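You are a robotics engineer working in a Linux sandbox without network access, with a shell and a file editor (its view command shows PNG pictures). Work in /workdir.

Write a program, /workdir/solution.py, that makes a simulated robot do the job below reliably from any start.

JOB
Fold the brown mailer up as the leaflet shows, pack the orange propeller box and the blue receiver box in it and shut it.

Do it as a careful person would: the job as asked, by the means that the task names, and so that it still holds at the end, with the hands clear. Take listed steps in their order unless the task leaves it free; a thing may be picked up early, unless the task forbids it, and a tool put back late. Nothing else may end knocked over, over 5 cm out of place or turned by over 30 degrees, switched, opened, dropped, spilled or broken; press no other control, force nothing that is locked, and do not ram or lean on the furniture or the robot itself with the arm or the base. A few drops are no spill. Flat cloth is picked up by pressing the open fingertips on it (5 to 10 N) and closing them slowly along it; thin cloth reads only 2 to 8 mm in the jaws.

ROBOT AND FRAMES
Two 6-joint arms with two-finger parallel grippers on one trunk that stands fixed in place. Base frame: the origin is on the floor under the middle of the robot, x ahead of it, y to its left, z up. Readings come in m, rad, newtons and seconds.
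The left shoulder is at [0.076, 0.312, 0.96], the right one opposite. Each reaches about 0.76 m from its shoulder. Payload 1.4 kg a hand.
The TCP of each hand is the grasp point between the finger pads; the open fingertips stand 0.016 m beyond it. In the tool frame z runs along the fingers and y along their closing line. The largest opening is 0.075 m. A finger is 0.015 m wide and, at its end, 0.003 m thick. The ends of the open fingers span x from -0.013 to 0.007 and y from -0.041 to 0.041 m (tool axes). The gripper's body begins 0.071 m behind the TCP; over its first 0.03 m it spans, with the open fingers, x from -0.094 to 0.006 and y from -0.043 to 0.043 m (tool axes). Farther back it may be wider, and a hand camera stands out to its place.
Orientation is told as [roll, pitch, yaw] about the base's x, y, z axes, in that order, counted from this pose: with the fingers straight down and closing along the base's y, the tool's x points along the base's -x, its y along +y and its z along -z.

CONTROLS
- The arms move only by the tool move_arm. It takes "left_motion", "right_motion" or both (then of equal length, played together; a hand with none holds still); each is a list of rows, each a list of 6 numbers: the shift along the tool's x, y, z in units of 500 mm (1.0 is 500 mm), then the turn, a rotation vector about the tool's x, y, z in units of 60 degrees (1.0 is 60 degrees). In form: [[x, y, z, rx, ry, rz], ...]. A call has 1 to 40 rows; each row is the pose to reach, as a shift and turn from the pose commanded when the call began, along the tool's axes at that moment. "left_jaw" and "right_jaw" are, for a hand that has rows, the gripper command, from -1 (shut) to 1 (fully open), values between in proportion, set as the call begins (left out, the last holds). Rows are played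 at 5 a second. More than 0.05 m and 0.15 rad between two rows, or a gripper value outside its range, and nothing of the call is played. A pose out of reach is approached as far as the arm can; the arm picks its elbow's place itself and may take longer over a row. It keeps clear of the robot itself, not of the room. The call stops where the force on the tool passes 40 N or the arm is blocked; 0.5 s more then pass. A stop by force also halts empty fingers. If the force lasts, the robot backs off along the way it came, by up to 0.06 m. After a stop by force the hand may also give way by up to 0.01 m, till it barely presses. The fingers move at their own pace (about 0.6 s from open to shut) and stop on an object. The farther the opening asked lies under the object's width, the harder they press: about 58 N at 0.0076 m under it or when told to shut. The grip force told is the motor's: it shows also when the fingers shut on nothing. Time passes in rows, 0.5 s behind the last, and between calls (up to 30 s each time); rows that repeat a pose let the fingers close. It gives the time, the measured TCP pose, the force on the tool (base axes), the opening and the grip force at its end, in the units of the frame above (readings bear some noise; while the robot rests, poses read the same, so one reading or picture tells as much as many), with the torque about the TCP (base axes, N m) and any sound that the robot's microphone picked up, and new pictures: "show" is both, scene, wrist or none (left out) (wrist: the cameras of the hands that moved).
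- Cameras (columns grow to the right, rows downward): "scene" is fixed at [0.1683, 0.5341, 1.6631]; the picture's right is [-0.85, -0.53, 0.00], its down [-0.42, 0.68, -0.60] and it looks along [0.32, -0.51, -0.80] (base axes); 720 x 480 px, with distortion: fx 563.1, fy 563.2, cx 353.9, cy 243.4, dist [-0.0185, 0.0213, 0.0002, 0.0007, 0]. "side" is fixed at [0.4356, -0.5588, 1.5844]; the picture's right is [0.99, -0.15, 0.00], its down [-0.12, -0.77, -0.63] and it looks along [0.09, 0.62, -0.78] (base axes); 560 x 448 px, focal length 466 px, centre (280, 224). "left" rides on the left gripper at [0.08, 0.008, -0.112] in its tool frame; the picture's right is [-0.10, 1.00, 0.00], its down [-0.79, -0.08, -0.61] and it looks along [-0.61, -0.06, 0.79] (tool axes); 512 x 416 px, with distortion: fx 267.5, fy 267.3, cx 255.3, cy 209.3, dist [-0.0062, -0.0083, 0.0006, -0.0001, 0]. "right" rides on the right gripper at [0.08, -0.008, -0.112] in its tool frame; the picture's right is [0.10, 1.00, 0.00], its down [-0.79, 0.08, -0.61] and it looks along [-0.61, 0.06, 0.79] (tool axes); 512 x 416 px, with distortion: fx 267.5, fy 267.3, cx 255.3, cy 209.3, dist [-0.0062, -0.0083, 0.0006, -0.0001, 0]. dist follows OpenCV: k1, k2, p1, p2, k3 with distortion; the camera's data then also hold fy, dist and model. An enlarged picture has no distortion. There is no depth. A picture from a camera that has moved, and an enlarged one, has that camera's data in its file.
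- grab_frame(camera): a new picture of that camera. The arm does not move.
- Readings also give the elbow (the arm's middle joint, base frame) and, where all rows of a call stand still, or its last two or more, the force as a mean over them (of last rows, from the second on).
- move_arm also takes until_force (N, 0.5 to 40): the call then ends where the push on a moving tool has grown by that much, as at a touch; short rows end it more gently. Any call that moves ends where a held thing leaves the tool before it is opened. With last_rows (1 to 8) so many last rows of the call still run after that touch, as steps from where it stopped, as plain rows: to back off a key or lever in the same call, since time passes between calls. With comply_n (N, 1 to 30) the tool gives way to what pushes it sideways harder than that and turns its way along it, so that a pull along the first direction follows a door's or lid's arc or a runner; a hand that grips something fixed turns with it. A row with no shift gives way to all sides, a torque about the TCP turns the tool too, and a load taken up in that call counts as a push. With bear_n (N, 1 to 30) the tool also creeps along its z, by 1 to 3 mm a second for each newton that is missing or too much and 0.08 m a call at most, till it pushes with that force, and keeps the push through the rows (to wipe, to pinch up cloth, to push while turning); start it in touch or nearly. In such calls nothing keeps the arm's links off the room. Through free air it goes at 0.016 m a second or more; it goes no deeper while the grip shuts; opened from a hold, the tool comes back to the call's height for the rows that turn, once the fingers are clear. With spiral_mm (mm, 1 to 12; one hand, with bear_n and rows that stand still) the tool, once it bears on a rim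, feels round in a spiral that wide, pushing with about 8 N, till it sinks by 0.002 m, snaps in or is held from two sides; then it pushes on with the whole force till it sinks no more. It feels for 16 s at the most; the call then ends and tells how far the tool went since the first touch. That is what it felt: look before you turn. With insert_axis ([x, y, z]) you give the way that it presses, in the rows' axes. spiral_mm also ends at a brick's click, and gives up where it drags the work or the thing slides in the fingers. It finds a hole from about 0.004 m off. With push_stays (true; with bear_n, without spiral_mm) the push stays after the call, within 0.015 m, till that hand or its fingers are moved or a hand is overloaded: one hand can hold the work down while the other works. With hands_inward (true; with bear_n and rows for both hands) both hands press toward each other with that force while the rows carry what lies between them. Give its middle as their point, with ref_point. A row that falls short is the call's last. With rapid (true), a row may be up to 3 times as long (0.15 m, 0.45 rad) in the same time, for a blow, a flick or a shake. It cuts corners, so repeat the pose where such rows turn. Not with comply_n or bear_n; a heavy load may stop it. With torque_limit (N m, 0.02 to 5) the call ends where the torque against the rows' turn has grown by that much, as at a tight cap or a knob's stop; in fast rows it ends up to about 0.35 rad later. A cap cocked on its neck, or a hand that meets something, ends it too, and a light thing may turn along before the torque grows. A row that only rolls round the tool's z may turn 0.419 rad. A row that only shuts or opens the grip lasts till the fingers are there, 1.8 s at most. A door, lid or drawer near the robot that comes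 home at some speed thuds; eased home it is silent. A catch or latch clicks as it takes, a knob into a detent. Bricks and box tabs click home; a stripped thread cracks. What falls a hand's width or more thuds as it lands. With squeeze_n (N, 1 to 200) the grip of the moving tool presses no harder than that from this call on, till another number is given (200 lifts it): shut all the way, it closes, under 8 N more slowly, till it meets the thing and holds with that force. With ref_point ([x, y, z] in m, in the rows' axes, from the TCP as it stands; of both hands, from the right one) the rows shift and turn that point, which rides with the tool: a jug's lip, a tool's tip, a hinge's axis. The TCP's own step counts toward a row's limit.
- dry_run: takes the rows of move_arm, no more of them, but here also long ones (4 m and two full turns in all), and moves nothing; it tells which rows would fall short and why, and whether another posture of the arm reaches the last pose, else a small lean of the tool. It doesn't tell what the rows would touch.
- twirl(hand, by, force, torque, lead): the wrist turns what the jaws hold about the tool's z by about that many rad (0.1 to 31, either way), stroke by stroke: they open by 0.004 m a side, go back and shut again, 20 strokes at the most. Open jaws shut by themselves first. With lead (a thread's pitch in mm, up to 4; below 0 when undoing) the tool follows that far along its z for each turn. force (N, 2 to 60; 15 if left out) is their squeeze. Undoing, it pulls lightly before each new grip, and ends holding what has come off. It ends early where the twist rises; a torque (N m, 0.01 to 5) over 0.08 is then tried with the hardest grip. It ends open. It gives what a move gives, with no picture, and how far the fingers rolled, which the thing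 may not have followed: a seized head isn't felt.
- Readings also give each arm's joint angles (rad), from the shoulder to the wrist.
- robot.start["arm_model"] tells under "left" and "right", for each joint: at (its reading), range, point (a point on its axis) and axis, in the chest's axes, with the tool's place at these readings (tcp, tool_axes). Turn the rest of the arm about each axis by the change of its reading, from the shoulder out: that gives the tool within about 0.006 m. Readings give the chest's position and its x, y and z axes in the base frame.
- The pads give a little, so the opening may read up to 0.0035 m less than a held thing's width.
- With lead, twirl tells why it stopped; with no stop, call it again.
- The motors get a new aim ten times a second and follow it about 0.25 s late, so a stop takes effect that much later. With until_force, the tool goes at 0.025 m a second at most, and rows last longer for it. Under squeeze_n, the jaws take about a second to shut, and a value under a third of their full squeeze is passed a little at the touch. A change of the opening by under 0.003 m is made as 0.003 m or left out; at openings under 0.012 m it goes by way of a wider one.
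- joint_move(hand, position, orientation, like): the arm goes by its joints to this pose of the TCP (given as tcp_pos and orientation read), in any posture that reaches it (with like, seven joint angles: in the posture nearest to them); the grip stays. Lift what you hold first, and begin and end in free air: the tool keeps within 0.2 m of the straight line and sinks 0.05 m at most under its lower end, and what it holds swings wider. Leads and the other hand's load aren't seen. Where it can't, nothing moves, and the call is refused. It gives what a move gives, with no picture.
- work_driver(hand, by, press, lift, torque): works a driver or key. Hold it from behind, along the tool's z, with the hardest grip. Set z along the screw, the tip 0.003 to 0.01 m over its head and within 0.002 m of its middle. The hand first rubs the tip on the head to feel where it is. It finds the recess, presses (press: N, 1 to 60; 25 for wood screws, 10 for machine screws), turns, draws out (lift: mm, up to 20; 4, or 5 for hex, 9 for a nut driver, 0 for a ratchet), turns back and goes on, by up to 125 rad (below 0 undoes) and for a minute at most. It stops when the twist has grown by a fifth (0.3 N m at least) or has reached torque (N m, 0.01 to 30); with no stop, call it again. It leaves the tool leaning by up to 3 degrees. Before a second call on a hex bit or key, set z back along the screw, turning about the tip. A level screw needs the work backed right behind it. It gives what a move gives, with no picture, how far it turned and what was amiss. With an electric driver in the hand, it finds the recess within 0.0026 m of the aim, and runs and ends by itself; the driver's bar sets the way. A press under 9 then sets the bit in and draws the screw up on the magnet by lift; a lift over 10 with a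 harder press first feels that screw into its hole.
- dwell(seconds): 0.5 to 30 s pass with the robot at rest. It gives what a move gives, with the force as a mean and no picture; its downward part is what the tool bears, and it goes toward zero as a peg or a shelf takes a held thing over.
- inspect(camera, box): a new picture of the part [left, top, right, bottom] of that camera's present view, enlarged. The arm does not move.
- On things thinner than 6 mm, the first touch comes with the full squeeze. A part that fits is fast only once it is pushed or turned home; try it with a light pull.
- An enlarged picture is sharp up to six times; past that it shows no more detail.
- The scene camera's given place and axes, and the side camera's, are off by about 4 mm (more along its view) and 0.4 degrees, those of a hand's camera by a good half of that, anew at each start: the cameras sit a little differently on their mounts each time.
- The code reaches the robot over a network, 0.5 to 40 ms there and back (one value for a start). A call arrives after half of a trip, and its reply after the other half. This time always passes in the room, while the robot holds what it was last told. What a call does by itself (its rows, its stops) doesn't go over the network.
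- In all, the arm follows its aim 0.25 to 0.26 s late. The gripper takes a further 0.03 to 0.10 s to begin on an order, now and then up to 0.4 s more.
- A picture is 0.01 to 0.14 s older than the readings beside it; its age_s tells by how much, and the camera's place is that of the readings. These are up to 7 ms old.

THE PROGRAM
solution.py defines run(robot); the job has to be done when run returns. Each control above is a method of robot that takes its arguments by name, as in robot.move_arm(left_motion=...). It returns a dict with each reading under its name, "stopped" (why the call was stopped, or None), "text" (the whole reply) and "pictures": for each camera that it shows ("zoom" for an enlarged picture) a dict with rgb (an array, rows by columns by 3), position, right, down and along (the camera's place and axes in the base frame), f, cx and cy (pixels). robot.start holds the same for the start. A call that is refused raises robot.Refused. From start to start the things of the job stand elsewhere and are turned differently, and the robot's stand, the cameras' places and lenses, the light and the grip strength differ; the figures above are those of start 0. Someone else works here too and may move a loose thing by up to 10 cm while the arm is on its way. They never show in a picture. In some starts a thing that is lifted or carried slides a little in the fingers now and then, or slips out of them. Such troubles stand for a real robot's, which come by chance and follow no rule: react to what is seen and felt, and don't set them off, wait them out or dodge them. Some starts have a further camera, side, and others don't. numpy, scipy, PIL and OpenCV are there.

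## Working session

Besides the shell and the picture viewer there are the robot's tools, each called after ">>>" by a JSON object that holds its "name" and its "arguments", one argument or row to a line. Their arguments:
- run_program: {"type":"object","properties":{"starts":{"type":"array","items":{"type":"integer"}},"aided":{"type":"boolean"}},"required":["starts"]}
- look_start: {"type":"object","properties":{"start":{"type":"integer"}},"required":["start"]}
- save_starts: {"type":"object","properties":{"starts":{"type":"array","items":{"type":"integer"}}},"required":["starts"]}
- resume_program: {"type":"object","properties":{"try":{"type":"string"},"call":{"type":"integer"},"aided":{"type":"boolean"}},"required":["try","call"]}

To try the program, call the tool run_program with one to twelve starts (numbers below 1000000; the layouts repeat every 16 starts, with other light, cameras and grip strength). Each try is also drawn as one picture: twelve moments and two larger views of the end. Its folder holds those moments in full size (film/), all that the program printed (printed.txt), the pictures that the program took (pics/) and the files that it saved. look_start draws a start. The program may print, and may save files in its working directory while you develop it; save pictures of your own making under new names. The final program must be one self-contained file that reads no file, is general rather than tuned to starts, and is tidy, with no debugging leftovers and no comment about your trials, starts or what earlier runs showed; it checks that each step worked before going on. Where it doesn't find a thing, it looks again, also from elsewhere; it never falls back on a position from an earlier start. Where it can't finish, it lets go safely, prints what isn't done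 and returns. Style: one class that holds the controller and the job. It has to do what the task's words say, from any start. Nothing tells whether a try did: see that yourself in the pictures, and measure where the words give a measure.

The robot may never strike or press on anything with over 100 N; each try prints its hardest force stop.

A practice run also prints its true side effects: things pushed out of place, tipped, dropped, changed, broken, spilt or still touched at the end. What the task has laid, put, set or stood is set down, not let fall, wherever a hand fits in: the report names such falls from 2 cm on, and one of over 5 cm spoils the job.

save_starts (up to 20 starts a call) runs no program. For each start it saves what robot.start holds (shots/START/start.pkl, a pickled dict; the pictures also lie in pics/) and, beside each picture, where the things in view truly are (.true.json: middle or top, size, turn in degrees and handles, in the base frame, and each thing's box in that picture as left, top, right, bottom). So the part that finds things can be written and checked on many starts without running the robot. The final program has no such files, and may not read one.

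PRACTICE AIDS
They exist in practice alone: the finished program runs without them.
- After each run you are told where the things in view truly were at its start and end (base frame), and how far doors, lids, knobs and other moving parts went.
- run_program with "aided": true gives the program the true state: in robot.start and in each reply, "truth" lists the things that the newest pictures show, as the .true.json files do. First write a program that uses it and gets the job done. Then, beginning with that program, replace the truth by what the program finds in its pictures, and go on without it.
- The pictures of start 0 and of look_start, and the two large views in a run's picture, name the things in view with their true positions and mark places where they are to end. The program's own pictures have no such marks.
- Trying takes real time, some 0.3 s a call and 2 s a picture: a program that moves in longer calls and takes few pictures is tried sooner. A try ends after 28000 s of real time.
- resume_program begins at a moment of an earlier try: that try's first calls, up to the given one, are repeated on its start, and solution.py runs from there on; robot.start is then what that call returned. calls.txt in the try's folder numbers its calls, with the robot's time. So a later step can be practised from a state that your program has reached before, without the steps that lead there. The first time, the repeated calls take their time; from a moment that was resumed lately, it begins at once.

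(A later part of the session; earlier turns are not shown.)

```bash
cd /workdir && cat src/f_steps.py
```

```text
    # ---------------------------------------------------------------- sliding the mailer

    def slide(self, tracks):
        """Press the shut fingertips on a thing at the first point of each hand's track and draw it along the rest."""
        poses = {}
        for hand, track in tracks.items():
            way = track[-1] - track[-2]
            lag = way / np.linalg.norm(way) * min(14, 4 + np.linalg.norm(track[-1] - track[0]) / 2)
            track = np.vstack([track, track[-1] + np.outer([0.5, 1, 1, 1], lag)]) + [0, 0, 1.5]
            choices = [[hand_pose(point, SIDE[hand] * camera, lean) for point in track]
                       for lean in (0, 8, 16, 28, 40) for camera in (120, 90, 150, 65, 180)]
            poses[hand] = max(choices, key=lambda choice: min(0.1, self.reachable(hand, choice[::3])))
        self.travel({hand: shift(z=4) @ poses[hand][0] for hand in poses}, dict.fromkeys(poses, 0))
        self.play({hand: poses[hand][:1] * 4 + poses[hand] for hand in poses}, bear_n=4)
        self.glide({hand: [shift(z=60) @ self.aim[hand]] for hand in poses})
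        for hand in poses:
            self.resync(hand)

    def places_toward(self, goal, pivot, share, count):
        """Poses of the mailer on a share of the way to the goal, turning about the pivot."""
        way = apply(goal, pivot) - apply(self.mailer, pivot)
        swing = wrap(heading(goal[:, 0]) - heading(self.mailer[:, 0]))
        return [shift(*way * min(1, 2 * k if share < 1 else k)) @ self.mailer @ shift(*pivot) @ turn('z', swing * k)
                @ inv(shift(*pivot)) for k in np.linspace(0, share, count)]

    def off_place(self, goal):
        off = inv(goal) @ self.mailer
        return np.hypot(*off[:2, 3]) > 15 or abs(heading(off[:, 0])) > 6

    def slide_blank(self, goal):
        """Draw and turn the flat blank with both hands to a pose in which both arms can work on it."""
        rows, columns = np.nonzero(cv2.distanceTransform(np.uint8(BLANK.chart >= 0), cv2.DIST_L2, 3)[::10, ::10] > 18)
        spots = np.c_[columns * 10 - 300, rows * 10 - 300, np.full(len(rows), CARD)]

        def usable(share):
            tracks = np.stack([apply(place, spots) for place in self.places_toward(goal, [0, 48, 0], share, 26)], 1)
            return {hand: tracks[(tracks[..., 0].min(1) > max(270, self.mat[0, 0] + 5)) &
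                                 (np.hypot(tracks[..., 0] - 60, tracks[..., 1] - 300 * side).max(1) < 505)]
                    for hand, side in SIDE.items()}

        for _ in range(9):
            if not self.off_place(goal):
                return
            swing = abs(wrap(heading(goal[:, 0]) - heading(self.mailer[:, 0])))
            for share in np.array([1, 0.6]) / np.ceil(swing / 60 + 0.01):
                tracks = usable(share)
                apart = tracks['left'][:, None, ::5] - tracks['right'][None, :, ::5]
                score = np.minimum(apart[..., 1].min(2), 270) - 0.05 * np.abs(apart[..., 0]).max(2)
                if score.size and score.max() > 222:
                    left, right = np.unravel_index(score.argmax(), score.shape)
                    self.slide({'left': tracks['left'][left], 'right': tracks['right'][right]})
                    self.mailer = self.places_toward(goal, [0, 48, 0], share, 2)[-1]
                    break
            else:
                way = apply(goal, [0, 48, 0]) - apply(self.mailer, [0, 48, 0])
                starts = apply(self.mailer, spots)
                starts = starts[np.minimum(starts[:, 0], starts[:, 0] + way[0]) > max(270, self.mat[0, 0] + 5)]
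                far = {hand: np.hypot(starts[:, 0] - 60, starts[:, 1] - 300 * side) for hand, side in SIDE.items()}
                hand = min(far, key=lambda hand: far[hand].min())
                start = starts[(np.maximum(far[hand], 470) + 0.1 * np.linalg.norm(starts - self.mailer[:3, 3], axis=1)).argmin()]
                self.park(OTHER[hand])
                self.slide({hand: start + np.outer(np.linspace(0, 1, 26), way)})
                self.mailer = shift(*way) @ self.mailer
            self.watch(*SIDE, stray=30)
        raise Unfinished('the blank would not slide into place')

    def park(self, *hands):
        away = {hand: self.parked(hand) for hand in hands if np.abs(self.aim[hand] - self.parked(hand)).max() > 1}
        if away:
            self.travel(away)

    # ---------------------------------------------------------------- folding

    def crease(self, panel):
        """Frame on the table under a panel's crease in the flat blank, x pointing away from the middle."""
        return self.mailer @ BLANK.creases[panel][0]

    def across(self, crease, pad, out, lean, reach):
        """A hand that closes across a crease, its camera toward the robot and its fingers swung outward by `out`. The
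        point `pad` lies on the closing line at the fingertips, `reach` outward of the middle."""
        side = -np.sign(crease[0, 1])
        middle = np.array(pad) - reach * np.array([cos(out), 0, sin(out)])
        return crease @ hand_pose(middle, 90 * side, lean, -side * out)

    def hand_at(self, panel):
        """The hand on whose side a panel lies."""
        return 'left' if self.crease(panel)[1, 0] > 0 else 'right'

    def loosen(self, panel, along, length, lean):
        """Raise a flat flap a little: one fingertip bears inside the crease while the other takes the flap's edge and
        swings it up."""
        hand, crease, width = self.hand_at(panel), self.crease(panel), 75
        self.travel({hand: self.across(crease, [length + 5.5, along, 8], -1.2, lean, width / 2)}, {hand: width})
        if not self.press([hand], 15):
            return
        self.move(hand, jaw=0, rest=7, squeeze_n=10)
        self.press([hand], 25)
        width, depth = self.opening(hand), self.aim[hand][2, 3] + 1.5
        inner = (inv(crease) @ self.tip(hand))[0, 3] - width / 2
        for out in np.arange(3, 37, 3):
            if self.opening(hand) < length - 4:
                break
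            self.move(hand, self.across(crease, [inner, along, depth], out, lean, -width / 2), pace=6, rest=0,
                      squeeze_n=10)
            depth -= np.clip((26 - self.push(hand)) / 6, -1, 1.5)
        else:
            self.robot.dwell(seconds=4)
        self.say('loosened',hand[0],[panel],((0,0,0),200))
        self.move(hand, shift(z=2) @ self.tip(hand), jaw=75, rest=4, squeeze_n=200)
        self.rise(hand, 40, rest=0)
        self.expect(panel, 8, 6)

    def hold(self, hand, pose, force=14):
        self.travel({hand: shift(z=7) @ pose}, {hand: 0})
        if not self.press([hand], force):
            raise Unfinished('found nothing to bear on')

    def ramp(self, crease, angle, radius, along, out, beyond, width, lean=12):
        """The outer finger's pad on a flap's edge that stands at an angle, the fingertip `beyond` it."""
        edge = [radius * cos(angle), along, CARD + radius * sin(angle)]
        return self.across(crease, edge, out, lean, width / 2) @ shift(z=beyond)

    def fold_front(self):
        hand = self.hand_at('front')
        self.hold(OTHER[hand], self.across(self.crease('front'), [-87, 0, CARD], 32, 12, 0))
        self.look(hand)
        crease = self.crease('front')

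        def pose(angle, radius):
            return self.ramp(crease, angle, radius, -22, np.interp(angle, [16, 50, 140], [-24, -28, -26]),
                             np.interp(angle, [10, 34, 55, 90, 140], [9, 17, 17, 11, 6]), 24)

        self.travel({hand: pose(8, 70)}, {hand: 24})
        self.move(hand, pose(10, 48), pace=6, rest=0)
        self.say('in',hand[0],['front'],((0,0,0),200))
        self.move(hand, *[pose(angle, np.interp(angle, [10, 60], [48, 53])) for angle in range(14, 59, 4)], pace=8, rest=0)
        self.say(58,hand[0],['front'],((0,0,0),200))
        self.move(hand, *[pose(angle, 53) for angle in range(62, 143, 4)], pace=8)
        self.say('front on','lr',['front','left front ear'],((0,0,0),200))
        self.robot.dwell(seconds=12)
        self.move(hand, *[pose(angle, 55) for angle in range(134, 65, -6)], pace=8, rest=0)
        self.rise(hand, 45)
        self.rise(OTHER[hand], 30)
        self.expect('front', 90, 35)
        for end in SIDE:
            self.expect(end + ' front ear', -24, 12)

    def fold_back(self):
        hand = self.hand_at('back')
        self.hold(OTHER[hand], self.across(self.crease('back'), [-37, 0, CARD], 31, 12, 0))
        self.look(hand)
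        crease = self.crease('back')
        P=['back','lid','tuck']; Z=((0,60,50),200)

        def under(angle, radius):
            return self.ramp(crease, angle, radius, 0, np.interp(angle, [3, 20, 45, 70], [-24, -28, -22, -4]),
                             np.interp(angle, [3, 15, 50], [8, 12, 20]), 40)

        def holding(angle, grip, back=0):
            hinge = np.array([57 * cos(angle), 0, 57 * sin(angle) + CARD / 2])
            return self.across(crease, hinge + grip * np.array([sin(back), 0, cos(back)]), -back, 12, 0)

        def leading(angle):
            lead, sink = np.interp(angle, [0, 60, 100, 138], [0, 11, 14, 3]), np.interp(angle, [85, 100], [0, 3])
            return shift(*-lead * crease[:3, 0]) @ holding(angle, grip - sink, np.interp(angle, [50, 90, 104, 130], [0, 14, 14, 0]))

        self.travel({hand: under(2.6, 221)}, {hand: 40})
        angles = [*range(3, 21, 2), *range(22, 71, 4)]
        self.move(hand, *[under(angle, np.interp(angle, [3, 10, 70], [208, 206, 204])) for angle in angles],
                  self.across(crease, [70, 0, 96], -2, 12, 20), pace=10)
        self.say('straddle',hand[0],P,Z)
        self.move(hand, holding(0, 88), jaw=0, rest=5)
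        self.press([hand], 6)
        grip = self.tip(hand)[2, 3] - CARD / 2
        self.say('gripped',hand[0],P,Z)
        self.move(hand, *map(leading, range(0, 97, 4)), pace=6)
        self.say(96,hand[0],P,Z)
        away = self.across(crease, [-84, 0, 80], 31, 12, 0)
        self.move(OTHER[hand], away, shift(*crease[:3, 0] * -100) @ away)
        self.say('left',hand[0],P,Z)
        self.move(hand, *map(leading, range(100, 125, 4)), pace=6)
        self.say(124,hand[0],P,Z)
        self.move(hand, *map(leading, range(128, 163, 4)), pace=6)
        self.say('back on',hand[0],P,Z)
        self.robot.dwell(seconds=12)
        self.move(hand, *[holding(angle, grip, (148 - angle) / 3) for angle in range(148, 91, -4)], pace=6)
        self.move(hand, jaw=45, rest=3)
        self.move(hand, self.aim[hand] @ shift(z=-95))
        for panel, angle, doubt in (('back', 87, 28), ('lid', -23, 28), ('tuck', 30, 20), ('left back ear', -15, 10),
                                    ('right back ear', -15, 10), ('left wing', 0, 5), ('right wing', 0, 5)):
            self.expect(panel, angle, doubt)

    def steer(self, goal):
        """Take the front wall between the fingers and draw the mailer to a pose."""
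        grips = [(hand, hand_pose([30 * side, -51 - 45 * cos(self.fold['front']), 34], 90 - 90 * side, lean))
                 for hand in SIDE for side in (1, -1) for lean in (0, 15, 30)]
        for _ in range(5):
            if not self.off_place(goal):
                return
            for share in (1, 0.6, 0.3):
                places = self.places_toward(goal, [0, 0, 0], share, 25)
                slacks = [self.reachable(hand, [shift(z=z) @ place @ grip for place in places[::6] for z in (0, 60)])
                          for hand, grip in grips]
                if max(slacks) > 0.05:
                    break
            hand, grip = grips[np.argmax(slacks)]
            self.park(OTHER[hand])
            self.travel({hand: shift(z=50) @ self.mailer @ grip}, {hand: 44})
            self.move(hand, self.mailer @ grip, pace=10)
            self.move(hand, jaw=0, rest=5)
            self.move(hand, *[shift(z=2.5) @ place @ grip for place in places], places[-1] @ grip, pace=8, rest=2)
            self.move(hand, jaw=30, rest=4)
            self.rise(hand, 60)
            self.mailer = places[-1]
            self.watch(*SIDE, stray=14)
        raise Unfinished('the mailer would not turn into place')

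    def beside(self, hand, point, lean, out, reach=0.0):
        """A hand at its own end of the mailer, closing along X, with the camera toward the robot and the wrist tilted
        outward. The point's X counts outward; it lies on the closing line, `reach` inward of the fingertips' middle."""
        x, y, z = point
        side = SIDE[hand]
        return self.at([-side * (x + reach * cos(out)), y, z - reach * sin(out)], -90, lean, side * out)

    def hold_floor(self, hand, y=0):
        self.stand_by(OTHER[hand])
        self.hold(hand, self.beside(hand, [14, y, CARD], 24, 22), 22)

    def fold_ear(self, hand, wall, last):
        """Sweep an ear inward with the shut fingertips, low down so that its wall hardly gives."""
        ear = f'{hand} {wall} ear'

        def pose(angle, behind=6):
            frame = panel_frames({**self.fold, ear: angle, wall: min(87, self.fold[wall]) - np.interp(angle, [90, 150], [0, 6])})[ear]
            x, y, z = apply(frame, [-SIDE[hand] * 119, 66 if wall == 'back' else -66, -behind])
            return self.beside(hand, [abs(x), y, z], np.interp(angle, [0, 70], [14, 31 if wall == 'back' else 23]), 47)

        first = self.fold[ear] - 3
        start = pose(first, 20)
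        self.travel({hand: start @ shift(z=-40)}, {hand: 0})
        self.move(hand, start, *map(pose, np.linspace(first, last, 18)), pace=8, rest=2)
        self.robot.dwell(seconds=6)
        self.move(hand, *map(pose, np.linspace(last, 60, 10)), pose(60) @ shift(z=-50), pace=10)
        self.say('ear off','',[wall,ear],((-SIDE[hand]*80,0,30),110))
        self.expect(ear, 86, 35)
        self.expect(wall, self.fold[wall] - 5, 8)

    def raise_side(self, hand):
        """Scoop the side flap up, then pinch it and break its upper crease, so that this crease leads in the roll."""
        crease = self.crease(hand + ' outer')

        def under(angle, radius, beyond):
            return self.ramp(crease, angle, radius, 0, np.interp(angle, [5, 40, 70], [-30, -34, -30]), beyond, 36, 20)

        def pinch(outer, slope, reach=0):
            top = [57 * cos(outer), -8 * crease[0, 1], CARD / 2 + 57 * sin(outer)]
            return self.across(crease, top, slope - 90, 20, reach) @ shift(z=3)

        P=[hand+' '+n for n in ('outer','top','inner','front ear','back ear')]+['front','back']; Z=((-SIDE[hand]*110,0,50),130)
        self.travel({hand: under(4, 131, 8)}, {hand: 36})
        self.move(hand, under(4, 117, 8), under(7, 115, 15), pace=5)
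        self.move(hand, *[under(angle, 116, 15) for angle in range(10, 71, 5)], pinch(62, 62, 16), pace=8)
        self.move(hand, pinch(62, 62), jaw=0, pace=4, rest=4, squeeze_n=20)
        self.move(hand, *[pinch(angle, angle) for angle in range(70, 95, 8)], pace=7, rest=4)
        self.say('up',hand[0],P,Z)
        self.move(hand, *[pinch(94 - 62 * k, 94 + 10 * k) for k in np.linspace(0, 1, 9)], pace=7, rest=2)
        self.say('bent',hand[0],P[:3],Z)
        self.move(hand, pinch(42, 86), jaw=40, pace=10, squeeze_n=200)
        self.move(hand, self.aim[hand] @ shift(z=-80))
        self.say('raised',hand[0],P,Z)
        for panel, angle in (('outer', 36), ('top', 37), ('inner', 10)):
            self.expect(f'{hand} {panel}', angle, 14)

    def square_wall(self, hand, wall):
        """Take an ear between the fingers and draw its wall upright."""
        ear, sign = f'{hand} {wall} ear', 1 if wall == 'back' else -1

        def pose(angle):
            frame = panel_frames({**self.fold, wall: angle, ear: 88})[ear]
            x, y, z = apply(frame, [-SIDE[hand] * 113, sign * 78, 0])
            return self.beside(hand, [abs(x), y, z], 21 + sign * (angle - 80) / 2, 0)

        first = self.fold[wall]
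        self.travel({hand: pose(first) @ shift(z=-45)}, {hand: 34})
        self.move(hand, pose(first), pace=10)
        self.move(hand, jaw=0, rest=5, squeeze_n=8)
        self.move(hand, *[shift(*self.mailer[:3, 1] * -sign * k * 9) @ pose(first + k * (94 - first)) for k in np.linspace(0, 1, 5)], pace=4, rest=3)
        P=[hand+' '+n for n in ('front ear','back ear')]+['front','back']
        self.move(hand, self.tip(hand), jaw=30, rest=3, squeeze_n=200)
        self.move(hand, self.aim[hand] @ shift(z=-45))
        self.say('levelled','',P,((-SIDE[hand]*80,0,50),110))
        self.expect(wall, 88, 8)

    def roll_side(self, hand):
        """Push the side flap up and over the ears with one finger, close the other on it, and draw its tab down."""
        def on_inner(outer, rolled, radius, out, width, behind=2.0):
            slope, top = outer + rolled, outer + min(90, 0.8 * rolled)
            x = 86 + 57 * cos(outer) + 4.7 * cos(top) + radius * cos(slope) + behind * sin(slope)
            z = CARD / 2 + 57 * sin(outer) + 4.7 * sin(top) + radius * sin(slope) - behind * cos(slope)
            return self.beside(hand, [x, 0, z], 21, out, width / 2)

        P=[hand+' '+n for n in ('outer','top','inner','front ear','back ear')]+['front','back']; Z=((-SIDE[hand]*80,0,50),110)
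        outer, rolled = self.fold[hand + ' outer'], self.fold[hand + ' top'] + self.fold[hand + ' inner']
        start = on_inner(outer, rolled, 38, 30, 60, 24)
        self.travel({hand: start @ shift(z=-30)}, {hand: 60})
        self.move(hand, start, on_inner(outer + 10, rolled + 3, 38, 30, 60, 8), on_inner(72, rolled + 5, 37, 28, 60, 4),
                  on_inner(86, max(50, rolled + 10), 36, 26, 60), on_inner(92, max(65, rolled + 15), 35, 24, 60),
                  on_inner(92, 80, 34, 22, 60), pace=7)
        for rolled, out, width in ((84, 21, 45), (104, 17, 41), (122, 13, 35), (138, 9, 28), (152, 5, 20)):
            self.move(hand, on_inner(91, rolled, 33, out, width), jaw=width, pace=6, rest=0)
        self.move(hand, self.beside(hand, [79, 0, 13], 21, 0), pace=6, rest=0)
        self.move(hand, self.beside(hand, [83, 0, 17], 21, 0), jaw=0, rest=6, squeeze_n=40)
        self.say('shut',hand[0],P,Z)
        clicks, height = self.clicks, self.tip(hand)[2, 3]
        self.move(hand, jaw=0, rest=2, squeeze_n=14)
        for sink in (7, 11, 15, 18):
            if self.clicks == clicks:
                self.move(hand, self.beside(hand, [83, 0, height - sink], 21, 0), pace=3)
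                self.say('z%d'%sink,hand[0],P[:3],Z)
        self.move(hand, shift(z=2) @ self.tip(hand), jaw=30, rest=3, squeeze_n=200)
        self.rise(hand, 70)
        self.say('off',hand[0],P,Z)
        for panel, sprung in (('outer', 51), ('top', 55), ('inner', 55)):
            self.expect(f'{hand} {panel}', *(90, 2) if self.clicks > clicks else (sprung, 18))
```

```bash
cd /workdir && cat src/g_pack.py src/h_shut.py src/y_job.py
```

```text
    # ---------------------------------------------------------------- the two boxes

    def choose_carry(self, name, goals, cameras, leans):
        """The hand, its grip in the box's frame, and the box's poses at both ends, for the easiest carry to one of the goals."""
        obstacles, choices = self.obstacles([]), []
        for hand in SIDE:
            for camera in cameras:
                for rank, lean in enumerate(leans):
                    grip = hand_pose([0, 0, 4], camera, lean)
                    for start in (self.box[name], self.box[name] @ turn('z', 180)):
                        for goal in goals:
                            slack = self.reachable(hand, [start @ grip, shift(z=45) @ start @ grip, goal @ grip, shift(z=70) @ goal @ grip])
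                            if slack > 0.03 and self.gap(hand, shift(z=25) @ start @ grip, 75, obstacles) > -5:
                                choices.append((min(slack, 0.15) - 0.02 * rank + 1e-4 * SIDE[hand] * start[1, 3], hand, grip, start, goal))
        return max(choices, key=lambda choice: choice[0])[1:] if choices else None

    def carry(self, name, hand, grip, start, goal):
        """Pick a box up and set it down at the goal. Tells whether it stayed in the fingers."""
        width = abs(grip[:2, 1]) @ BOXES[name][:2]
        self.travel({hand: shift(z=32) @ start @ grip}, {hand: 75})
        self.move(hand, start @ grip, pace=10, rest=2)
        self.say('at box',hand[0])
        self.move(hand, jaw=0, rest=6, squeeze_n=30)
        stops = [shift(z=24) @ start, shift(z=24) @ goal]
        if np.hypot(*(inv(self.mailer) @ goal)[:2, 3]) < 50:
            side = np.sign((inv(self.mailer) @ start)[0, 3])
            stops[1:] = [shift(*self.mailer[:3, 0] * side * away + [0, 0, height]) @ goal
                         for away, height in ((175, 24), (155, 72), (0, 72))]
        stops = [stop @ grip for stop in stops]
        held = abs(self.opening(hand) - width + 1) < 4 and self.move(hand, stops[0], *self.swing(hand, *stops), pace=25, rest=3)
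        self.say('over',hand[0],(),((0,0,50),130))
        held = held and self.move(hand, shift(z=-1) @ goal @ grip, pace=8, rest=2) and self.opening(hand) > width - 5
        self.say('down',hand[0],(),((0,0,50),130))
        self.move(hand, shift(z=1) @ self.tip(hand), jaw=min(75, width + 8), rest=3, squeeze_n=200)
        self.rise(hand, 70 - self.aim[hand][2, 3] + 10)
        return held

    def push_back(self, hand):
        """Push the orange box against the back wall to make room in front of it."""
        def pose(y, z):
            return shift(*apply(self.mailer, [0, y, z]) - self.aim[hand][:3, 3]) @ self.aim[hand]

        self.move(hand, pose(-22, 60), jaw=0)
        self.move(hand, pose(-22, 8), pose(11, 8), pace=7, rest=2)
        self.say('pushed',hand[0],(),((0,0,50),130))
        self.move(hand, pose(-3, 10), pose(-3, 80))

    def fetch(self, name, goals, cameras, leans):
        """Bring a box to one of the goals. Returns the hand that carried it, or None if the box was only drawn nearer or
        was not where it had been."""
        choice = self.choose_carry(name, goals, cameras, leans)
        if not choice:
            top = self.box[name][:3, 3] + [0, 0, BOXES[name][2]]
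            hand = 'left' if top[1] > self.mailer[1, 3] else 'right'
            self.park(OTHER[hand])
            self.slide({hand: np.linspace(top, [np.clip(top[0], 380, 500), self.middle + 270 * SIDE[hand], top[2]], 26)})
            return None
        hand, grip, start, goal = choice
        self.park(OTHER[hand])
        self.travel({hand: start @ grip @ shift(15, 0, -80)}, {hand: 75})
        if not self.find_box(name, [self.see(hand)]):
            return None
        off = inv(start) @ self.box[name]
        swing = wrap(heading(off[:, 0]), 180)
        if np.hypot(*off[:2, 3]) > 20 or abs(swing) > 12:
            return None
        return hand if self.carry(name, hand, grip, start @ shift(*off[:2, 3]) @ turn('z', swing), goal) else None

    # ---------------------------------------------------------------- shutting

    def on_tuck(self, hand, lid, tuck, tilt, along=36):
        point = apply(panel_frames({**self.fold, 'lid': lid, 'tuck': tuck})['tuck'], [-SIDE[hand] * 18, 207.7 + along, 0])
        return self.at(point, 90 + 90 * SIDE[hand], 44, -SIDE[hand] * tilt)

    def hold_lid(self, hand):
        """Pinch the tuck flap, stand the lid upright and bear on it."""
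        lid, tuck = self.fold['lid'], self.fold['tuck']
        tilt = max(15, lid + tuck)
        start = self.on_tuck(hand, lid, tuck, tilt)
        self.travel({hand: shift(z=40) @ start}, {hand: 50})
        self.move(hand, start, pace=10)
        self.move(hand, jaw=0, rest=6, squeeze_n=50)
        steps = [(lid + k * (-4 - lid), tilt + k * max(0, 28 - tilt)) for k in np.linspace(0, 1, 7)]
        self.move(hand, *[shift(z=-2.5) @ self.on_tuck(hand, lid, tilt - lid, tilt) for lid, tilt in steps], pace=6)
        self.press([hand], 9, 12)
        self.say('borne',hand[0],['lid','tuck'],((0,60,110),130))
        self.expect('lid', -8, 8)
        self.expect('tuck', tuck + 5, 8)

    def fold_wing(self, hand, last):
        wing = hand + ' wing'

        def pose(angle, behind=6):
            x, y, z = apply(panel_frames({**self.fold, wing: angle})[wing], [-SIDE[hand] * 116, 165, -behind])
            return self.beside(hand, [abs(x), y, z], np.interp(angle, [0, 70], [14, 28]), 47)

        first = self.fold[wing] - 3
        start = pose(first, 22)
        self.travel({hand: start @ shift(z=-40)}, {hand: 0})
        P=[wing,'lid','tuck']; Z=((0,60,110),130)
        self.move(hand, start, *map(pose, np.linspace(first, last, 18)), pace=8, rest=2)
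        self.say('wing on','lr',P,Z)
        self.robot.dwell(seconds=8)
        self.move(hand, *map(pose, np.linspace(last, 60, 10)), pose(60) @ shift(z=-50), pace=10)
        self.say('wing off','',P,Z)
        self.expect(wing, 88, 35)

    def free_lid(self, hand):
        self.move(hand, shift(z=1) @ self.tip(hand), jaw=50, rest=4, squeeze_n=200)
        self.move(hand, shift(z=15) @ self.aim[hand] @ shift(z=-40))
        self.expect('lid', min(-17, self.fold['lid']), 9)

    def bend_tuck(self, hand):
        """Turn the pinched tuck flap down against the lid."""
        lid, tilt = self.fold['lid'], self.fold['lid'] + self.fold['tuck']
        steps = [(lid + k * (-25 - lid), tilt + k * (72 - tilt)) for k in np.linspace(0, 1, 12)]
        self.move(hand, *[shift(z=-4) @ self.on_tuck(hand, lid, tilt - lid, tilt) for lid, tilt in steps], pace=7)
        self.say('bent',hand[0],['lid','tuck'],((0,60,110),130))
        self.robot.dwell(seconds=5)
        self.move(hand, *[shift(z=-2) @ self.on_tuck(hand, -22, tilt + 22, tilt) for tilt in (66, 58, 50, 42)], pace=7)
        self.expect('lid', -23, 8)
        self.expect('tuck', 56, 12)

    def shut_lid(self, hand):
        """Bow lid and tuck flap down under the front fingertip, with the other hand as a stop behind the mailer, lead the
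        flap in behind the front wall, and press the lid home with the rear finger."""
        def pose(panel, along, lid, tuck, tilt, reach, clear=2.5):
            point = apply(panel_frames({**self.fold, 'lid': lid, 'tuck': tuck})[panel], [0, 207.7 + along, -clear])
            return self.at(point + reach * np.array([0, cos(tilt), sin(tilt)]), 90 + 90 * SIDE[hand], 25, -SIDE[hand] * tilt)

        def stop(behind):
            return self.beside(OTHER[hand], [12, 57 + behind, 16], 0, 50)

        P=['lid','tuck']; Z=((0,20,90),130)
        lid, tuck = self.fold['lid'], self.fold['tuck']
        start = pose('tuck', 41, lid, tuck, 15, 26, 14)
        self.travel({hand: shift(z=20) @ start}, {hand: 52})
        bow = [pose('tuck', np.interp(k, [0, 0.4], [40, 35]), np.interp(k, [0, 0.6, 1], [lid, (2 * lid + 2) / 3, 2]), tuck + k * (98 - tuck), 15, 26)
               for k in np.linspace(0, 1, 10)]
        self.move(hand, start, *bow, pace=6)
        self.say('bow2',hand[0],P,Z)
        self.travel({OTHER[hand]: shift(z=15) @ stop(30)}, {OTHER[hand]: 0})
        self.move(OTHER[hand], stop(25), stop(0), pace=6, rest=2)
        self.say('stop','lr',P,Z)
        lead = np.zeros(3)
        for rise, radius, tilt in ((64, 97, 15), (52, 95, 17), (40, 93, 20), (30, 92, 20), (24, 92, 20), (23, 92, 20), (14, 92, 20), (5, 92, 20), (5, 92, 10)):
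            pad = [0, 51 - radius * cos(rise) + 26 * cos(tilt), 59.5 + radius * sin(rise) + 26 * sin(tilt)]
            goal = self.at(pad, 90 + 90 * SIDE[hand], 25, -SIDE[hand] * tilt)
            self.move(hand, shift(*lead) @ goal, pace=7)
            lead[:2] += 0.7 * (goal - self.tip(hand))[:2, 3]
            self.say(rise,hand[0],P,Z)
        self.move(hand, pose('lid', -48, 71, 0, 0, -31), jaw=62, pace=7)
        self.move(hand, pose('lid', -48, 76, 0, 0, -37), jaw=75, pace=6)
        self.say('open',hand[0],P,Z)
        self.move(hand, pose('lid', -48, 90, 0, 0, -37), pace=5)
        self.press([hand], 10, 8)
        self.say('pressed',hand[0],P,Z)
        self.move(OTHER[hand], stop(30), shift(z=50) @ stop(30))
        self.robot.dwell(seconds=8)
        self.rise(hand, 50)
        self.say('off',hand[0],P,Z)
        self.expect('lid', 90, 30)
        self.expect('tuck', 89, 8)

    # ---------------------------------------------------------------- the job

    @staticmethod
    def until(done, trouble, tries=3):
        """Repeat a step until its check holds."""
        for _ in range(tries):
            if done():
                return
            yield
        if not done():
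            raise Unfinished(trouble)

    def clear_way(self, places):
        """Move the boxes aside where they lie within the flat blank's reach at these places."""
        def in_the_way(name):
            rim = apply(self.box[name], BOX_SHEETS[name].points[BOX_SHEETS[name].rows[0]])
            return cdist(rim, card).min() < 24

        card = np.vstack([apply(place, points) for place in places for points in (BLANK.points, [[0, 290, 0]])])
        for name in BOXES:
            self.locate(name)
        for name, other in zip(BOXES, reversed(BOXES)):
            for _ in self.until(lambda: not in_the_way(name), f'the {name} box is in the way', 5):
                side = np.sign(self.box[name][1, 3] - self.middle)
                spots = [shift(np.clip(self.mat[0, 0] + x, 370, 540), self.middle + 292 * side) for x in (90, 170, 250, 330)]
                spots = [spot for spot in spots if np.linalg.norm(spot - self.box[other]) > 125]
                self.fetch(name, spots[:1], (0, 90) if name == 'blue' else (0,), (15, 5, 28, 38))
                self.locate(name)

    def prepare(self):
        """Calibrate, then lay the blank crosswise before the robot."""
        for _ in range(3):
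            self.find_blank()
            if self.calibrate():
                break
        else:
            raise Unfinished('the cameras and the arms do not agree')
        self.middle = np.clip(self.mat[:, 1].mean(), -90, 55)
        lid_side = np.sign(self.middle + 15 * self.mailer[0, 0])
        crosswise = shift(np.clip(self.mat[0, 0] + 130, 350, 415), lid_side * max(lid_side * self.middle - 76, -38))
        crosswise = crosswise @ turn('z', 90 - 90 * lid_side)
        self.bench = shift(max(405, self.mat[0, 0] + 55), self.middle) @ turn('z', -90)
        self.clear_way([*self.places_toward(crosswise, [0, 48, 0], 0.999, 12), self.bench])
        self.watch(*SIDE)
        self.slide_blank(crosswise)

    def lift_edge(self, panel, along, length, lean, out):
        hand = self.hand_at(panel)
        for _ in self.until(lambda: self.fold[panel] > 6, f'the {panel} flap lies flat', 4):
            self.loosen(panel, along, length, lean)
            self.watch(hand, out=out)

    def raise_walls(self):
        for _ in self.until(lambda: self.fold['front'] > 70, 'the front wall is not up'):
            self.lift_edge('front', -25, 57.2, 15, 90)
            self.fold_front()
            self.watch(*SIDE)
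        for _ in self.until(lambda: self.fold['back'] > 70, 'the back wall is not up'):
            self.watch(self.hand_at('back'), out=190)
            self.lift_edge('tuck', 0, 52.8, 15, 190)
            self.fold_back()
            self.watch(*SIDE, out=100, height=50)
        self.steer(self.bench)

    def fold_ears(self):
        for hand in SIDE:
            self.lift_edge(hand + ' inner', 15 * SIDE[hand], 56.1, 20, 130)
        for hand in SIDE:
            self.hold_floor(OTHER[hand], -20)
            self.look(hand)
            for wall in ('back', 'front'):
                for _ in self.until(lambda: self.fold[f'{hand} {wall} ear'] > 72, f'the {hand} {wall} ear is not in'):
                    self.fold_ear(hand, wall, 146)
                    self.watch(hand)

    def raise_sides(self):
        for hand in ('right', 'left'):
            self.hold_floor(OTHER[hand])
            self.watch(hand, out=130)
            for _ in self.until(lambda: self.fold[hand + ' outer'] > 22, f'the {hand} side wall is not up'):
                self.lift_edge(hand + ' inner', 15 * SIDE[hand], 56.1, 20, 130)
                self.raise_side(hand)
                self.watch(hand, out=100)

    def roll_sides(self):
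        for hand in SIDE:
            if hand == 'right':
                self.hold_floor(OTHER[hand])
                self.watch(hand, out=100)
            for _ in self.until(lambda: self.fold[hand + ' top'] + self.fold[hand + ' inner'] > 165, f'the {hand} wall is not locked'):
                for wall in ('front', 'back'):
                    if self.fold[wall] < 83:
                        self.square_wall(hand, wall)
                        self.watch(hand, out=100)
                self.roll_side(hand)
                self.watch(hand, out=100)
        self.watch(*SIDE)

    def packed(self, name):
        return (np.abs((inv(self.mailer) @ self.box[name])[:2, 3]) < [50, 38]).all()

    def pack(self):
        for name, y, cameras, leans in (('orange', 9, (0, 180), (15, 5, 28, 36)), ('blue', -15, (-90,), (21, 15, 26))):
            self.locate(name)
            for _ in self.until(lambda: self.packed(name), f'the {name} box is not packed', 6):
                hand = self.fetch(name, [self.mailer @ shift(0, y, CARD)], cameras, leans)
                if hand and name == 'orange':
                    self.push_back(hand)
                self.watch(*SIDE)
                self.locate(name)

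    def shut(self):
        self.steer(shift(410, np.clip(self.middle, -75, -30)) @ turn('z', -90))
        for hand in ('right', 'left'):
            self.stand_by(hand, out=90, height=60)
            self.hold_lid(OTHER[hand])
            self.look(hand)
            for _ in self.until(lambda: self.fold[hand + ' wing'] > 78, f'the {hand} wing is not in'):
                self.fold_wing(hand, 149)
                self.watch(hand, out=90, height=60)
            if hand == 'left':
                self.bend_tuck('right')
            self.free_lid(OTHER[hand])
            self.watch(*SIDE, out=90, height=60)
        self.park('left')
        self.shut_lid('right')
        self.watch(*SIDE)
```

```bash
cd /workdir && cat dev.py x.py x3.py mk.py rp.py ed.py p.sh sh.py; ls runs | tail -20
```

```text
# ---- development harness
import pickle, base64, zlib, time
from scipy.spatial import cKDTree
np.set_printoptions(precision=1,suppress=True,linewidth=200)
class Proxy:
    def __init__(s,r,n=0): s.dry=0; s._r=r; s.n=n; s.start=r.start; s.Refused=r.Refused; s.truth={}; s.note(r.start)
    def note(s,o):
        for t in o.get('truth',[]) if isinstance(o,dict) else []: s.truth[t['name']]=t
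    def __getattr__(s,k):
        f=getattr(s._r,k)
        def g(**kw):
            if k=='move_arm' and getattr(s,'dry',0):
                t=s._r.dry_run(**{a:b for a,b in kw.items() if a.endswith('motion')})['text']; s.n+=1
                if 'short' in t and 'no row' not in t.lower(): print('DRY',s.n,'gap',round(s.dry),t[:150])
            s.n+=1; o=f(**kw); s.note(o)
            if k in('inspect','grab_frame'): s.pic=o['pictures']['zoom' if k=='inspect' else kw['camera']]
            if k=='move_arm':
                if o['stopped']: print('STOP',s.n,o['stopped'][:150])
                elif not o['text'].startswith('time_s'): print('NOTE',s.n,o['text'].split('time_s')[0][:250])
                for w in ('click','thud','crack','sound'):
                    if w in o['text']: i=o['text'].find(w); print('SOUND',s.n,o['text'][max(0,i-30):i+50].replace('\n',' ')); break
            return o
        return g
def _i(v): return ','.join(str(round(float(x))) for x in v)
def tname(n):
    return 'brown mailer '+{'front':'front wall','back':'back wall','tuck':'tuck flap'}.get(n,n).replace('outer','outer wall').replace('inner','inner wall').replace(' top',' wall top').replace('wing','lid wing')
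def _box(lo,hi,st):
    g=[np.linspace(a,b,max(2,int(np.ceil((b-a)/st))+1)) for a,b in zip(lo,hi)]
    P=np.stack(np.meshgrid(*g,indexing='ij'),-1).reshape(-1,3); return P[((P==lo)|(P==hi)).any(1)]
def _cyl(a,b,r,st):
    a,b=np.array(a,float),np.array(b,float); d=b-a; L=np.linalg.norm(d); d/=L
    u=np.cross(d,[.3,.5,.81]); u/=np.linalg.norm(u); v=np.cross(d,u); t=np.linspace(0,2*np.pi,int(2*np.pi*r/st)+1)[:-1]
    ring=np.outer(np.cos(t),u)+np.outer(np.sin(t),v)
    return np.vstack([a+d*s+ring*r for s in np.linspace(0,L,int(L/st)+2)]+[a+ring[::2]*r/2,b+ring[::2]*r/2,[a,b]])
def _fing():
    P=[]
    for d in np.r_[0,3,7,np.arange(12,85,6)]:
        x0=np.interp(d,[0,16,40,58,68,72,90],[-8,-20,-40,-60,-90,-95,-95]); x1=np.interp(d,[0,30],[4.5,6]); t=np.interp(d,[0,30,75,90],[3,9.5,25,25])
        for x in np.linspace(x0,x1,int((x1-x0)/7)+2):
            tt=3+(t-3)*np.clip((x-x0)/(-20-x0+1e-9),.45,1) if x<-20 else t
            P+=[(x,0,-d),(x,tt,-d)]+([(x,tt/2,-d)] if tt>10 and x in(x0,x1) else [])
    return np.array(P)
_F=_fing()
_B={sg:np.vstack([_box([-94,-43,-101],[6,43,-87],10),_cyl([-48,0,-101],[-48,0,-206],30,11),_box([-104,-15,-128],[-80,15,-91],10),_box([-15,-6+8*sg,-135],[66,6+8*sg,-123],12),_box([66,-13+8*sg,-146],[97,13+8*sg,-115],10)]) for sg in(1,-1)}
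def cloud(j,h,T,w,arm=True):
    P=apply(T,np.vstack([_F+[0,w/2,0],(_F+[0,w/2,0])*[1,-1,1],_B[SIDE[h]]]))
    if not arm: return P
    S,E,G,W,_=j.links(h,j.solve(h,T)[0]); y=S[:3,1]; A=lambda F,*p:apply(F,p)
    return np.vstack([P,_cyl(A(G,25,0,-74),A(G,90,0,-74),33,14),_cyl(A(G,35,0,-44),G[:3,3],30,16),_cyl(G[:3,3]-y*42,G[:3,3]+y*42,36,16),_cyl(G[:3,3],A(E,-60,0,0),36,20),_cyl(E[:3,3]-y*50,E[:3,3]+y*50,50,22)])
PANELS={n:(a,b,c,np.c_[o,np.zeros(len(o))]) for n,(a,b,c,o) in mailer_panels().items()}
def pframes(ang):
    T={}
    for n,(par,c,a,_) in PANELS.items():
        H=turn('z',a)@shift(c); T[n]=shift(z=.75) if par is None else T[par]@H@turn('y',-ang.get(n,0))@inv(H)
    return T
def polydist(P,poly):
    a=poly[:,:2]; b=np.roll(a,-1,0); d=b-a; v=P[:,None,:2]-a
    t=np.clip((v*d).sum(-1)/(d*d).sum(-1),0,1); e=np.linalg.norm(v-t[...,None]*d,axis=-1).min(1)
    cr=((a[:,1]>P[:,None,1])!=(b[:,1]>P[:,None,1]))&(v[...,0]<v[...,1]*d[:,0]/(d[:,1]+1e-12))
    return np.hypot(np.where(cr.sum(1)%2,0,e),P[:,2])
def shelfgap(P):
    e=np.stack([P[:,0]-172,P[:,2]-155],1); return (np.linalg.norm(np.maximum(e,0),axis=1)+np.minimum(e.max(1),0)).min()
def cardgap(j,P,ang,lim=12):
    T=pframes(ang); g={n:polydist(apply(inv(j.mailer@T[n]),P),PANELS[n][3]).min() for n in PANELS}
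    return {n:round(float(v)) for n,v in g.items() if v<lim}
class Dev(MailerJob):
    AIDED=True; CHECK=True
    def play(s,paths,jaws=None,**o):
        if s.CHECK:
            n=max(map(len,paths.values())); w={h:(jaws or {}).get(h,s.opening(h)) for h in SIDE}; lo=dict(gap=999,shelf=999,slack=9)
            for i in sorted({*range(0,n,3),n-1}):
                T={h:paths[h][min(i,len(paths[h])-1)] if h in paths else s.aim[h] for h in SIDE}
                P={h:cloud(s,h,T[h],w[h]) for h in SIDE}
                lo['gap']=min(lo['gap'],cKDTree(P['left']).query(P['right'][::2],distance_upper_bound=60)[0].min())
                for h in paths: lo['shelf']=min(lo['shelf'],shelfgap(P[h])); lo['slack']=min(lo['slack'],s.joints_for(h,T[h])[1])
            s.robot.dry=lo['gap']<45 and lo['gap']
            if lo['gap']<12 or lo['shelf']<3 or lo['slack']<.02: print('WARN',s.robot.n+1,list(paths),{k:round(float(v),2) for k,v in lo.items()})
        r=MailerJob.play(s,paths,jaws,**o)
        for h in paths:
            e=s.tip(h)[:3,3]-s.aim[h][:3,3]
            if np.linalg.norm(e)>20 and len(paths[h])>1 and paths[h][-1] is paths[h][-2]: print('FAR',s.robot.n,h,e,np.round(s.reply[h+'_force']))
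        return r
    def usecal(s,st):
        for h in SIDE:
            c=CAL[st,h]; tool=shift(z=-16)@twist(np.r_[np.array(c['tp'])*1000,c['tr']])@shift(z=16)
            s.error[h]=np.r_[c['off'],c['sag'],untwist(tool),np.array(c['bp'])*1000,c['br']]; s.aim[h]=s.true_pose(h,s.command[h])
    def zoom(s,p=(0,0,30),half=150,cam=None):
        cam=cam or getattr(s,'CAM','scene'); pics=s.__dict__.setdefault('_pics',{})
        if cam not in pics: pics[cam]={k:v for k,v in s.robot.grab_frame(camera=cam)['pictures'][cam].items() if k!='rgb'}
        c=pics[cam]; d=(apply(s.mailer,p)+[0,0,740])/1000-c['position']; z=d@c['along']; u,v=c['f']*(d@c['right'])/z+c['cx'],c['f']*(d@c['down'])/z+c['cy']; r=c['f']*half/1000/z
        W,H=(720,480) if cam=='scene' else (560,448)
        return s.robot.inspect(camera=cam,box=[int(max(0,u-r)),int(max(0,v-r)),int(min(W,u+r)),int(min(H,v+r))])
    def true_state(s):
        t=s.robot.truth; m=t['brown mailer']
        return shift(m['centre'][0]*1000,m['centre'][1]*1000)@turn('z',m['yaw']),{n:t[tname(n)]['now'] if tname(n) in t else 0. for n in PANELS}
    def true_boxes(s):
        for n,k in (('orange','orange propeller box'),('blue','blue receiver box')):
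            t=s.robot.truth[k]; s.box[n]=shift(t['centre'][0]*1000,t['centre'][1]*1000,t['foot_top_z'][0]*1000-740)@turn('z',t['yaw'])
    def boxes(s):
        s.true_boxes(); M=s.true_state()[0]
        print({n:((inv(M)@b)[:3,3].round().tolist(),round(heading((inv(M)@b)[:,0]))) for n,b in s.box.items()})
    def cheat(s,*a,**k):
        s.zoom(*a,**k); s.mailer,s.fold=s.true_state()
    def say(s,tag,hands='',parts=(),pic=None):
        if not getattr(s,'VERB',0): return
        if pic is not None: s.zoom(*pic)
        out=[s.robot.n,tag]
        for h in SIDE:
            if h[0] in hands:
                p=s.local_tip(h)[:3,3]; out+=[h[0],_i(p),'e',_i(p-(inv(s.mailer)@s.aim[h])[:3,3]),'F',_i(s.mailer[:3,:3].T@s.reply[h+'_force']),'w',round(s.opening(h))]
        if parts and 'brown mailer' in s.robot.truth:
            M,f=s.true_state(); D=inv(s.mailer)@M; out+=['|',_i([f[n] for n in parts]),'|',_i([*D[:2,3],heading(D[:,0]),s.robot.truth['brown mailer']['tilt']])]
        print(*out)
    def check(s,name):
        d={k:v for k,v in s.__dict__.items() if k not in('robot','reply','start','fixed')}; d['_fixed']={c:_strip(v) for c,v in s.fixed.items()}; d['_shape']={c:v.free.shape for c,v in s.fixed.items()}; d['_n']=s.robot.n; d['_reply']={k:v for k,v in s.reply.items() if k not in('pictures','truth','text')}; d['_truth']=s.robot.truth
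        pickle.dump(d,open(f'ck_{name}.pkl','wb')); print('CK',name,s.robot.n,'t',s.reply['time_s'])
def begin(robot,cls=None):
    if not CK: return (cls or Dev)(Proxy(robot))
    j=object.__new__(cls or Dev); j.robot=Proxy(robot); j.reply=robot.start; restore(j,pickle.loads(zlib.decompress(base64.b64decode(CK)))); return j
def restore(j,d):
    j.robot.n=d.pop('_n'); j.robot.truth=d.pop('_truth'); j.fixed=d.pop('_fixed'); last=d.pop('_reply')
    if 'left_tcp_pos' not in j.reply: j.reply=last
    for c,sh in d.pop('_shape').items(): j.fixed[c].light=j.fixed[c].free=np.ones(sh,np.float32)
    j.__dict__.update(d)
def _strip(v): return SimpleNamespace(**{k:x for k,x in v.__dict__.items() if k in('camera','given','pose','focal','centre','call','pic')})
def _see(s,*a):
    v=MailerJob.see(s,*a); v.call=s.robot.n; p=s.robot.pic; v.pic={**p,'rgb':cv2.imencode('.jpg',p['rgb'],[cv2.IMWRITE_JPEG_QUALITY,94,cv2.IMWRITE_JPEG_SAMPLING_FACTOR,cv2.IMWRITE_JPEG_SAMPLING_FACTOR_444])[1]}; return v
def _note(s,kind,*a):
    t=s.robot.truth
    if kind=='box':
        name,score,found=a; k={'orange':'orange propeller box','blue':'blue receiver box'}[name]; o=[]
        if k in t: o=[s.box[name][:2,3]-np.array(t[k]['centre'][:2])*1000,round(wrap(heading(s.box[name][:,0])-t[k]['yaw'],180))]
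        print(s.robot.n,'box',name,'%.2f %.2f'%(score,found),*o)
    if kind=='sight': s.__dict__.setdefault('_q',[]).append(f'{a[0].camera[:2]}{a[1]*100:.0f}')
    if kind=='cal':
        print('sights',len(s._q),'worst',sorted(s._q,key=lambda q:q[2:])[:3]); s._q=[]
        pickle.dump(dict(sights=[(_strip(v),p,w) for v,p,w in a[0]],apexes=a[1],mailer=s.mailer,mat=s.mat,seat=s.seat,skew=s.skew,truth=t),open('cal_%d.pkl'%s.robot.n,'wb'))
    if kind=='look':
        views,stray,found,pose,fold=a; o=[]
        d={k:v for k,v in s.__dict__.items() if k not in('robot','fixed')}; d['reply']={k:v for k,v in s.reply.items() if k not in('pictures','truth','text')}
        pickle.dump(dict(state=d,views=[_strip(v) for v in views],stray=stray,truth=t),open('look_%d.pkl'%s.robot.n,'wb'))
        if 'brown mailer' in t:
            M,f=s.true_state(); D=inv(M)@pose; e={n:round(fold[n]-f[n]) for n in f if abs(fold[n]-f[n])>3.5}
            o=[D[:2,3],round(heading(D[:,0])),e or '']
        if not getattr(s,'QUIET',0) or found<.4 or o and (o[2] or np.abs(o[0]).max()>2.5): print(s.robot.n,'look',''.join(v.camera[1] for v in views),'%.2f'%found,*o)
Dev.see=_see; Dev.note=_note
def _press(s,hands,force,depth=25):
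    r=MailerJob.press(s,hands,force,depth)
    if getattr(s,'PZ',0):
        for h in hands: print(s.robot.n,'press',h[0],force,r,'z %.1f aim %.1f F %.0f w %.1f'%(s.tip(h)[2,3],s.aim[h][2,3],s.push(h),s.opening(h)))
    return r
Dev.press=_press
STAGES=['prepare','raise_walls','fold_ears','raise_sides','roll_sides','pack','shut']
def stages(j,first=0,last=7):
    try:
        for s in STAGES[first:last]:
            getattr(j,s)(); j.check(s)
    except Unfinished as e: print('UNFINISHED',e)
    print({n.replace('left ','L').replace('right ','R'):round(v) for n,v in j.true_state()[1].items() if abs(v)>2})
def run(robot):
    j=begin(robot); j.VERB=1; j.QUIET=1; stages(j,0,2)
def run(robot):
    j=begin(robot); j.PZ=1; j.VERB=1; j.CAM='side'
    j.stand_by(*SIDE,out=90); j.lift_edge('front',-25,57.2,15,90)
    hand, crease = j.hand_at('front'), j.crease('front')
    j.hold(OTHER[hand], j.across(crease, [-87, 0, CARD], 32, 12, 0))
    def pose(angle, radius):
        return j.ramp(crease, angle, radius, -22, np.interp(angle, [16, 50, 140], [-24, -28, -26]), np.interp(angle, [10, 50, 90, 140], [8, 10, 10, 6]), 24)
    j.travel({hand: pose(8, 70)}, {hand: 24})
    Z=((0,-85,25),80)
    j.say('start','lr',['front'],Z)
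    j.move(hand, pose(10, 57), *[pose(angle, 53) for angle in range(18, 43, 4)], pace=8, rest=0); j.say(42,hand[0],['front'],Z)
    for a in range(46,143,16):
        j.move(hand,*[pose(a+k,53) for k in (0,4,8,12)],pace=8,rest=0); j.say(a+12,hand[0],['front'],Z)
import sys,glob,base64,zlib,pickle,os
a=sys.argv[1:]
s=''.join(open(f).read() for f in sorted(glob.glob('src/*.py')) if a and not f.endswith('z_run.py') or not a)
if a:
    ck=''
    if len(a)>1:
        d=glob.glob(f'runs/{a[1]}*')[0]; b=open(f'{d}/ck_{a[2]}.pkl','rb').read(); ck=base64.b64encode(zlib.compress(b)).decode()
        print('try',os.path.basename(d),'call',pickle.loads(b)['_n'])
    s+='\n'+open('calc.py').read()+f'CK={ck!r}\n'+open('dev.py').read()+open(a[0]).read()
open('solution.py','w').write(s); compile(s,'s','exec')
exec(open('off.py').read())
from util import loadpic,sheet as csheet
import time,json
def looks(run): return sorted(glob.glob(f'runs/{run}*/look_*.pkl'),key=lambda f:(f.split('/')[1],int(f.split('_')[-1][:-4])))
def load(f,ids=None):
    d=pickle.load(open(f,'rb')); j=object.__new__(Dev); j.__dict__.update(d['state']); j.robot=SimpleNamespace(truth=d['truth'],n=0); views=[]
    for k,v in enumerate(d['views']):
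        if ids: p=loadpic(glob.glob(f.rsplit('/',1)[0]+f'/pics/{ids+k:03d}_*.png')[0])
        else: p={**v.pic,'rgb':cv2.imdecode(v.pic['rgb'],1)}
        w=j.mask_arms(v.camera,make_view(p)); w.rgb=p['rgb']; views.append(w)
    return j,views,d['stray']
def errs(j,pose,fold,lim=3.5):
    M,f=j.true_state(); D=inv(M)@pose
    return D[:2,3],round(heading(D[:,0])),{n.replace('left ','L').replace('right ','R'):(round(fold[n]),round(f[n])) for n in f if abs(fold[n]-f[n])>lim}
def show(views,pose,fold,sheet=BLANK,px=700,path='v/a.png'):
    ims=[]
    for v in views:
        im=(v.rgb*(.55+.45*v.free[...,None])).astype(np.uint8); c,m,o,w=draw(v,sheet,pose,fold)
        for i in np.nonzero(w>0)[0]: cv2.line(im,*[tuple((c[k]*16).astype(int).tolist()) for k in (i,sheet.following[i])],(255,0,0),1,cv2.LINE_AA,4)
        ims.append(cv2.resize(im,None,fx=px/max(im.shape),fy=px/max(im.shape),interpolation=cv2.INTER_AREA))
    csheet(ims,min(len(ims),1400//px),path)
def sub(f,a,b):
    s=open(f).read(); assert s.count(a)==1,(f,a,s.count(a)); open(f,'w').write(s.replace(a,b))
A,B,C,V,F,G,H,Y=('/workdir/src/'+n+'.py' for n in 'a_head b_card c_motion d_vision f_steps g_pack h_shut y_job'.split())
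d=$(ls -d /workdir/runs/* | tail -1); n=$(wc -c < $d/printed.txt); echo $d; [ $n -gt 2900 ] && head -c $((n-2850)) $d/printed.txt | cut -c1-${1:-170}; true
import sys
from util import *
d=sorted(glob.glob('runs/*'))[-1] if sys.argv[1]=='-' else glob.glob(f'runs/{sys.argv[1]}*')[0]
fs=sorted(glob.glob(d+'/pics/*'+(sys.argv[5] if len(sys.argv)>5 else '')+'*.png')); sel=[fs[i] for i in eval(sys.argv[2])] if sys.argv[2][0]=='[' else eval('fs['+sys.argv[2]+']'); print([os.path.basename(f) for f in sel])
px=int(sys.argv[4]) if len(sys.argv)>4 else 400
ims=[Image.open(f).convert('RGB') for f in sel]; ims=[np.array(i.resize((px,int(px*i.height/i.width)),Image.LANCZOS)) for i in ims]
sheet(ims,int(sys.argv[3]),'v/a.png')
057_start2
058_start2
059_start2
060_start2
061_start2
062_start2
063_start2
064_start2
066_start0
066_start1
066_start2
066_start3
067_start2
067_start3
068_start2
069_start2
070_start1
070_start2
070_start3
070_start4
```

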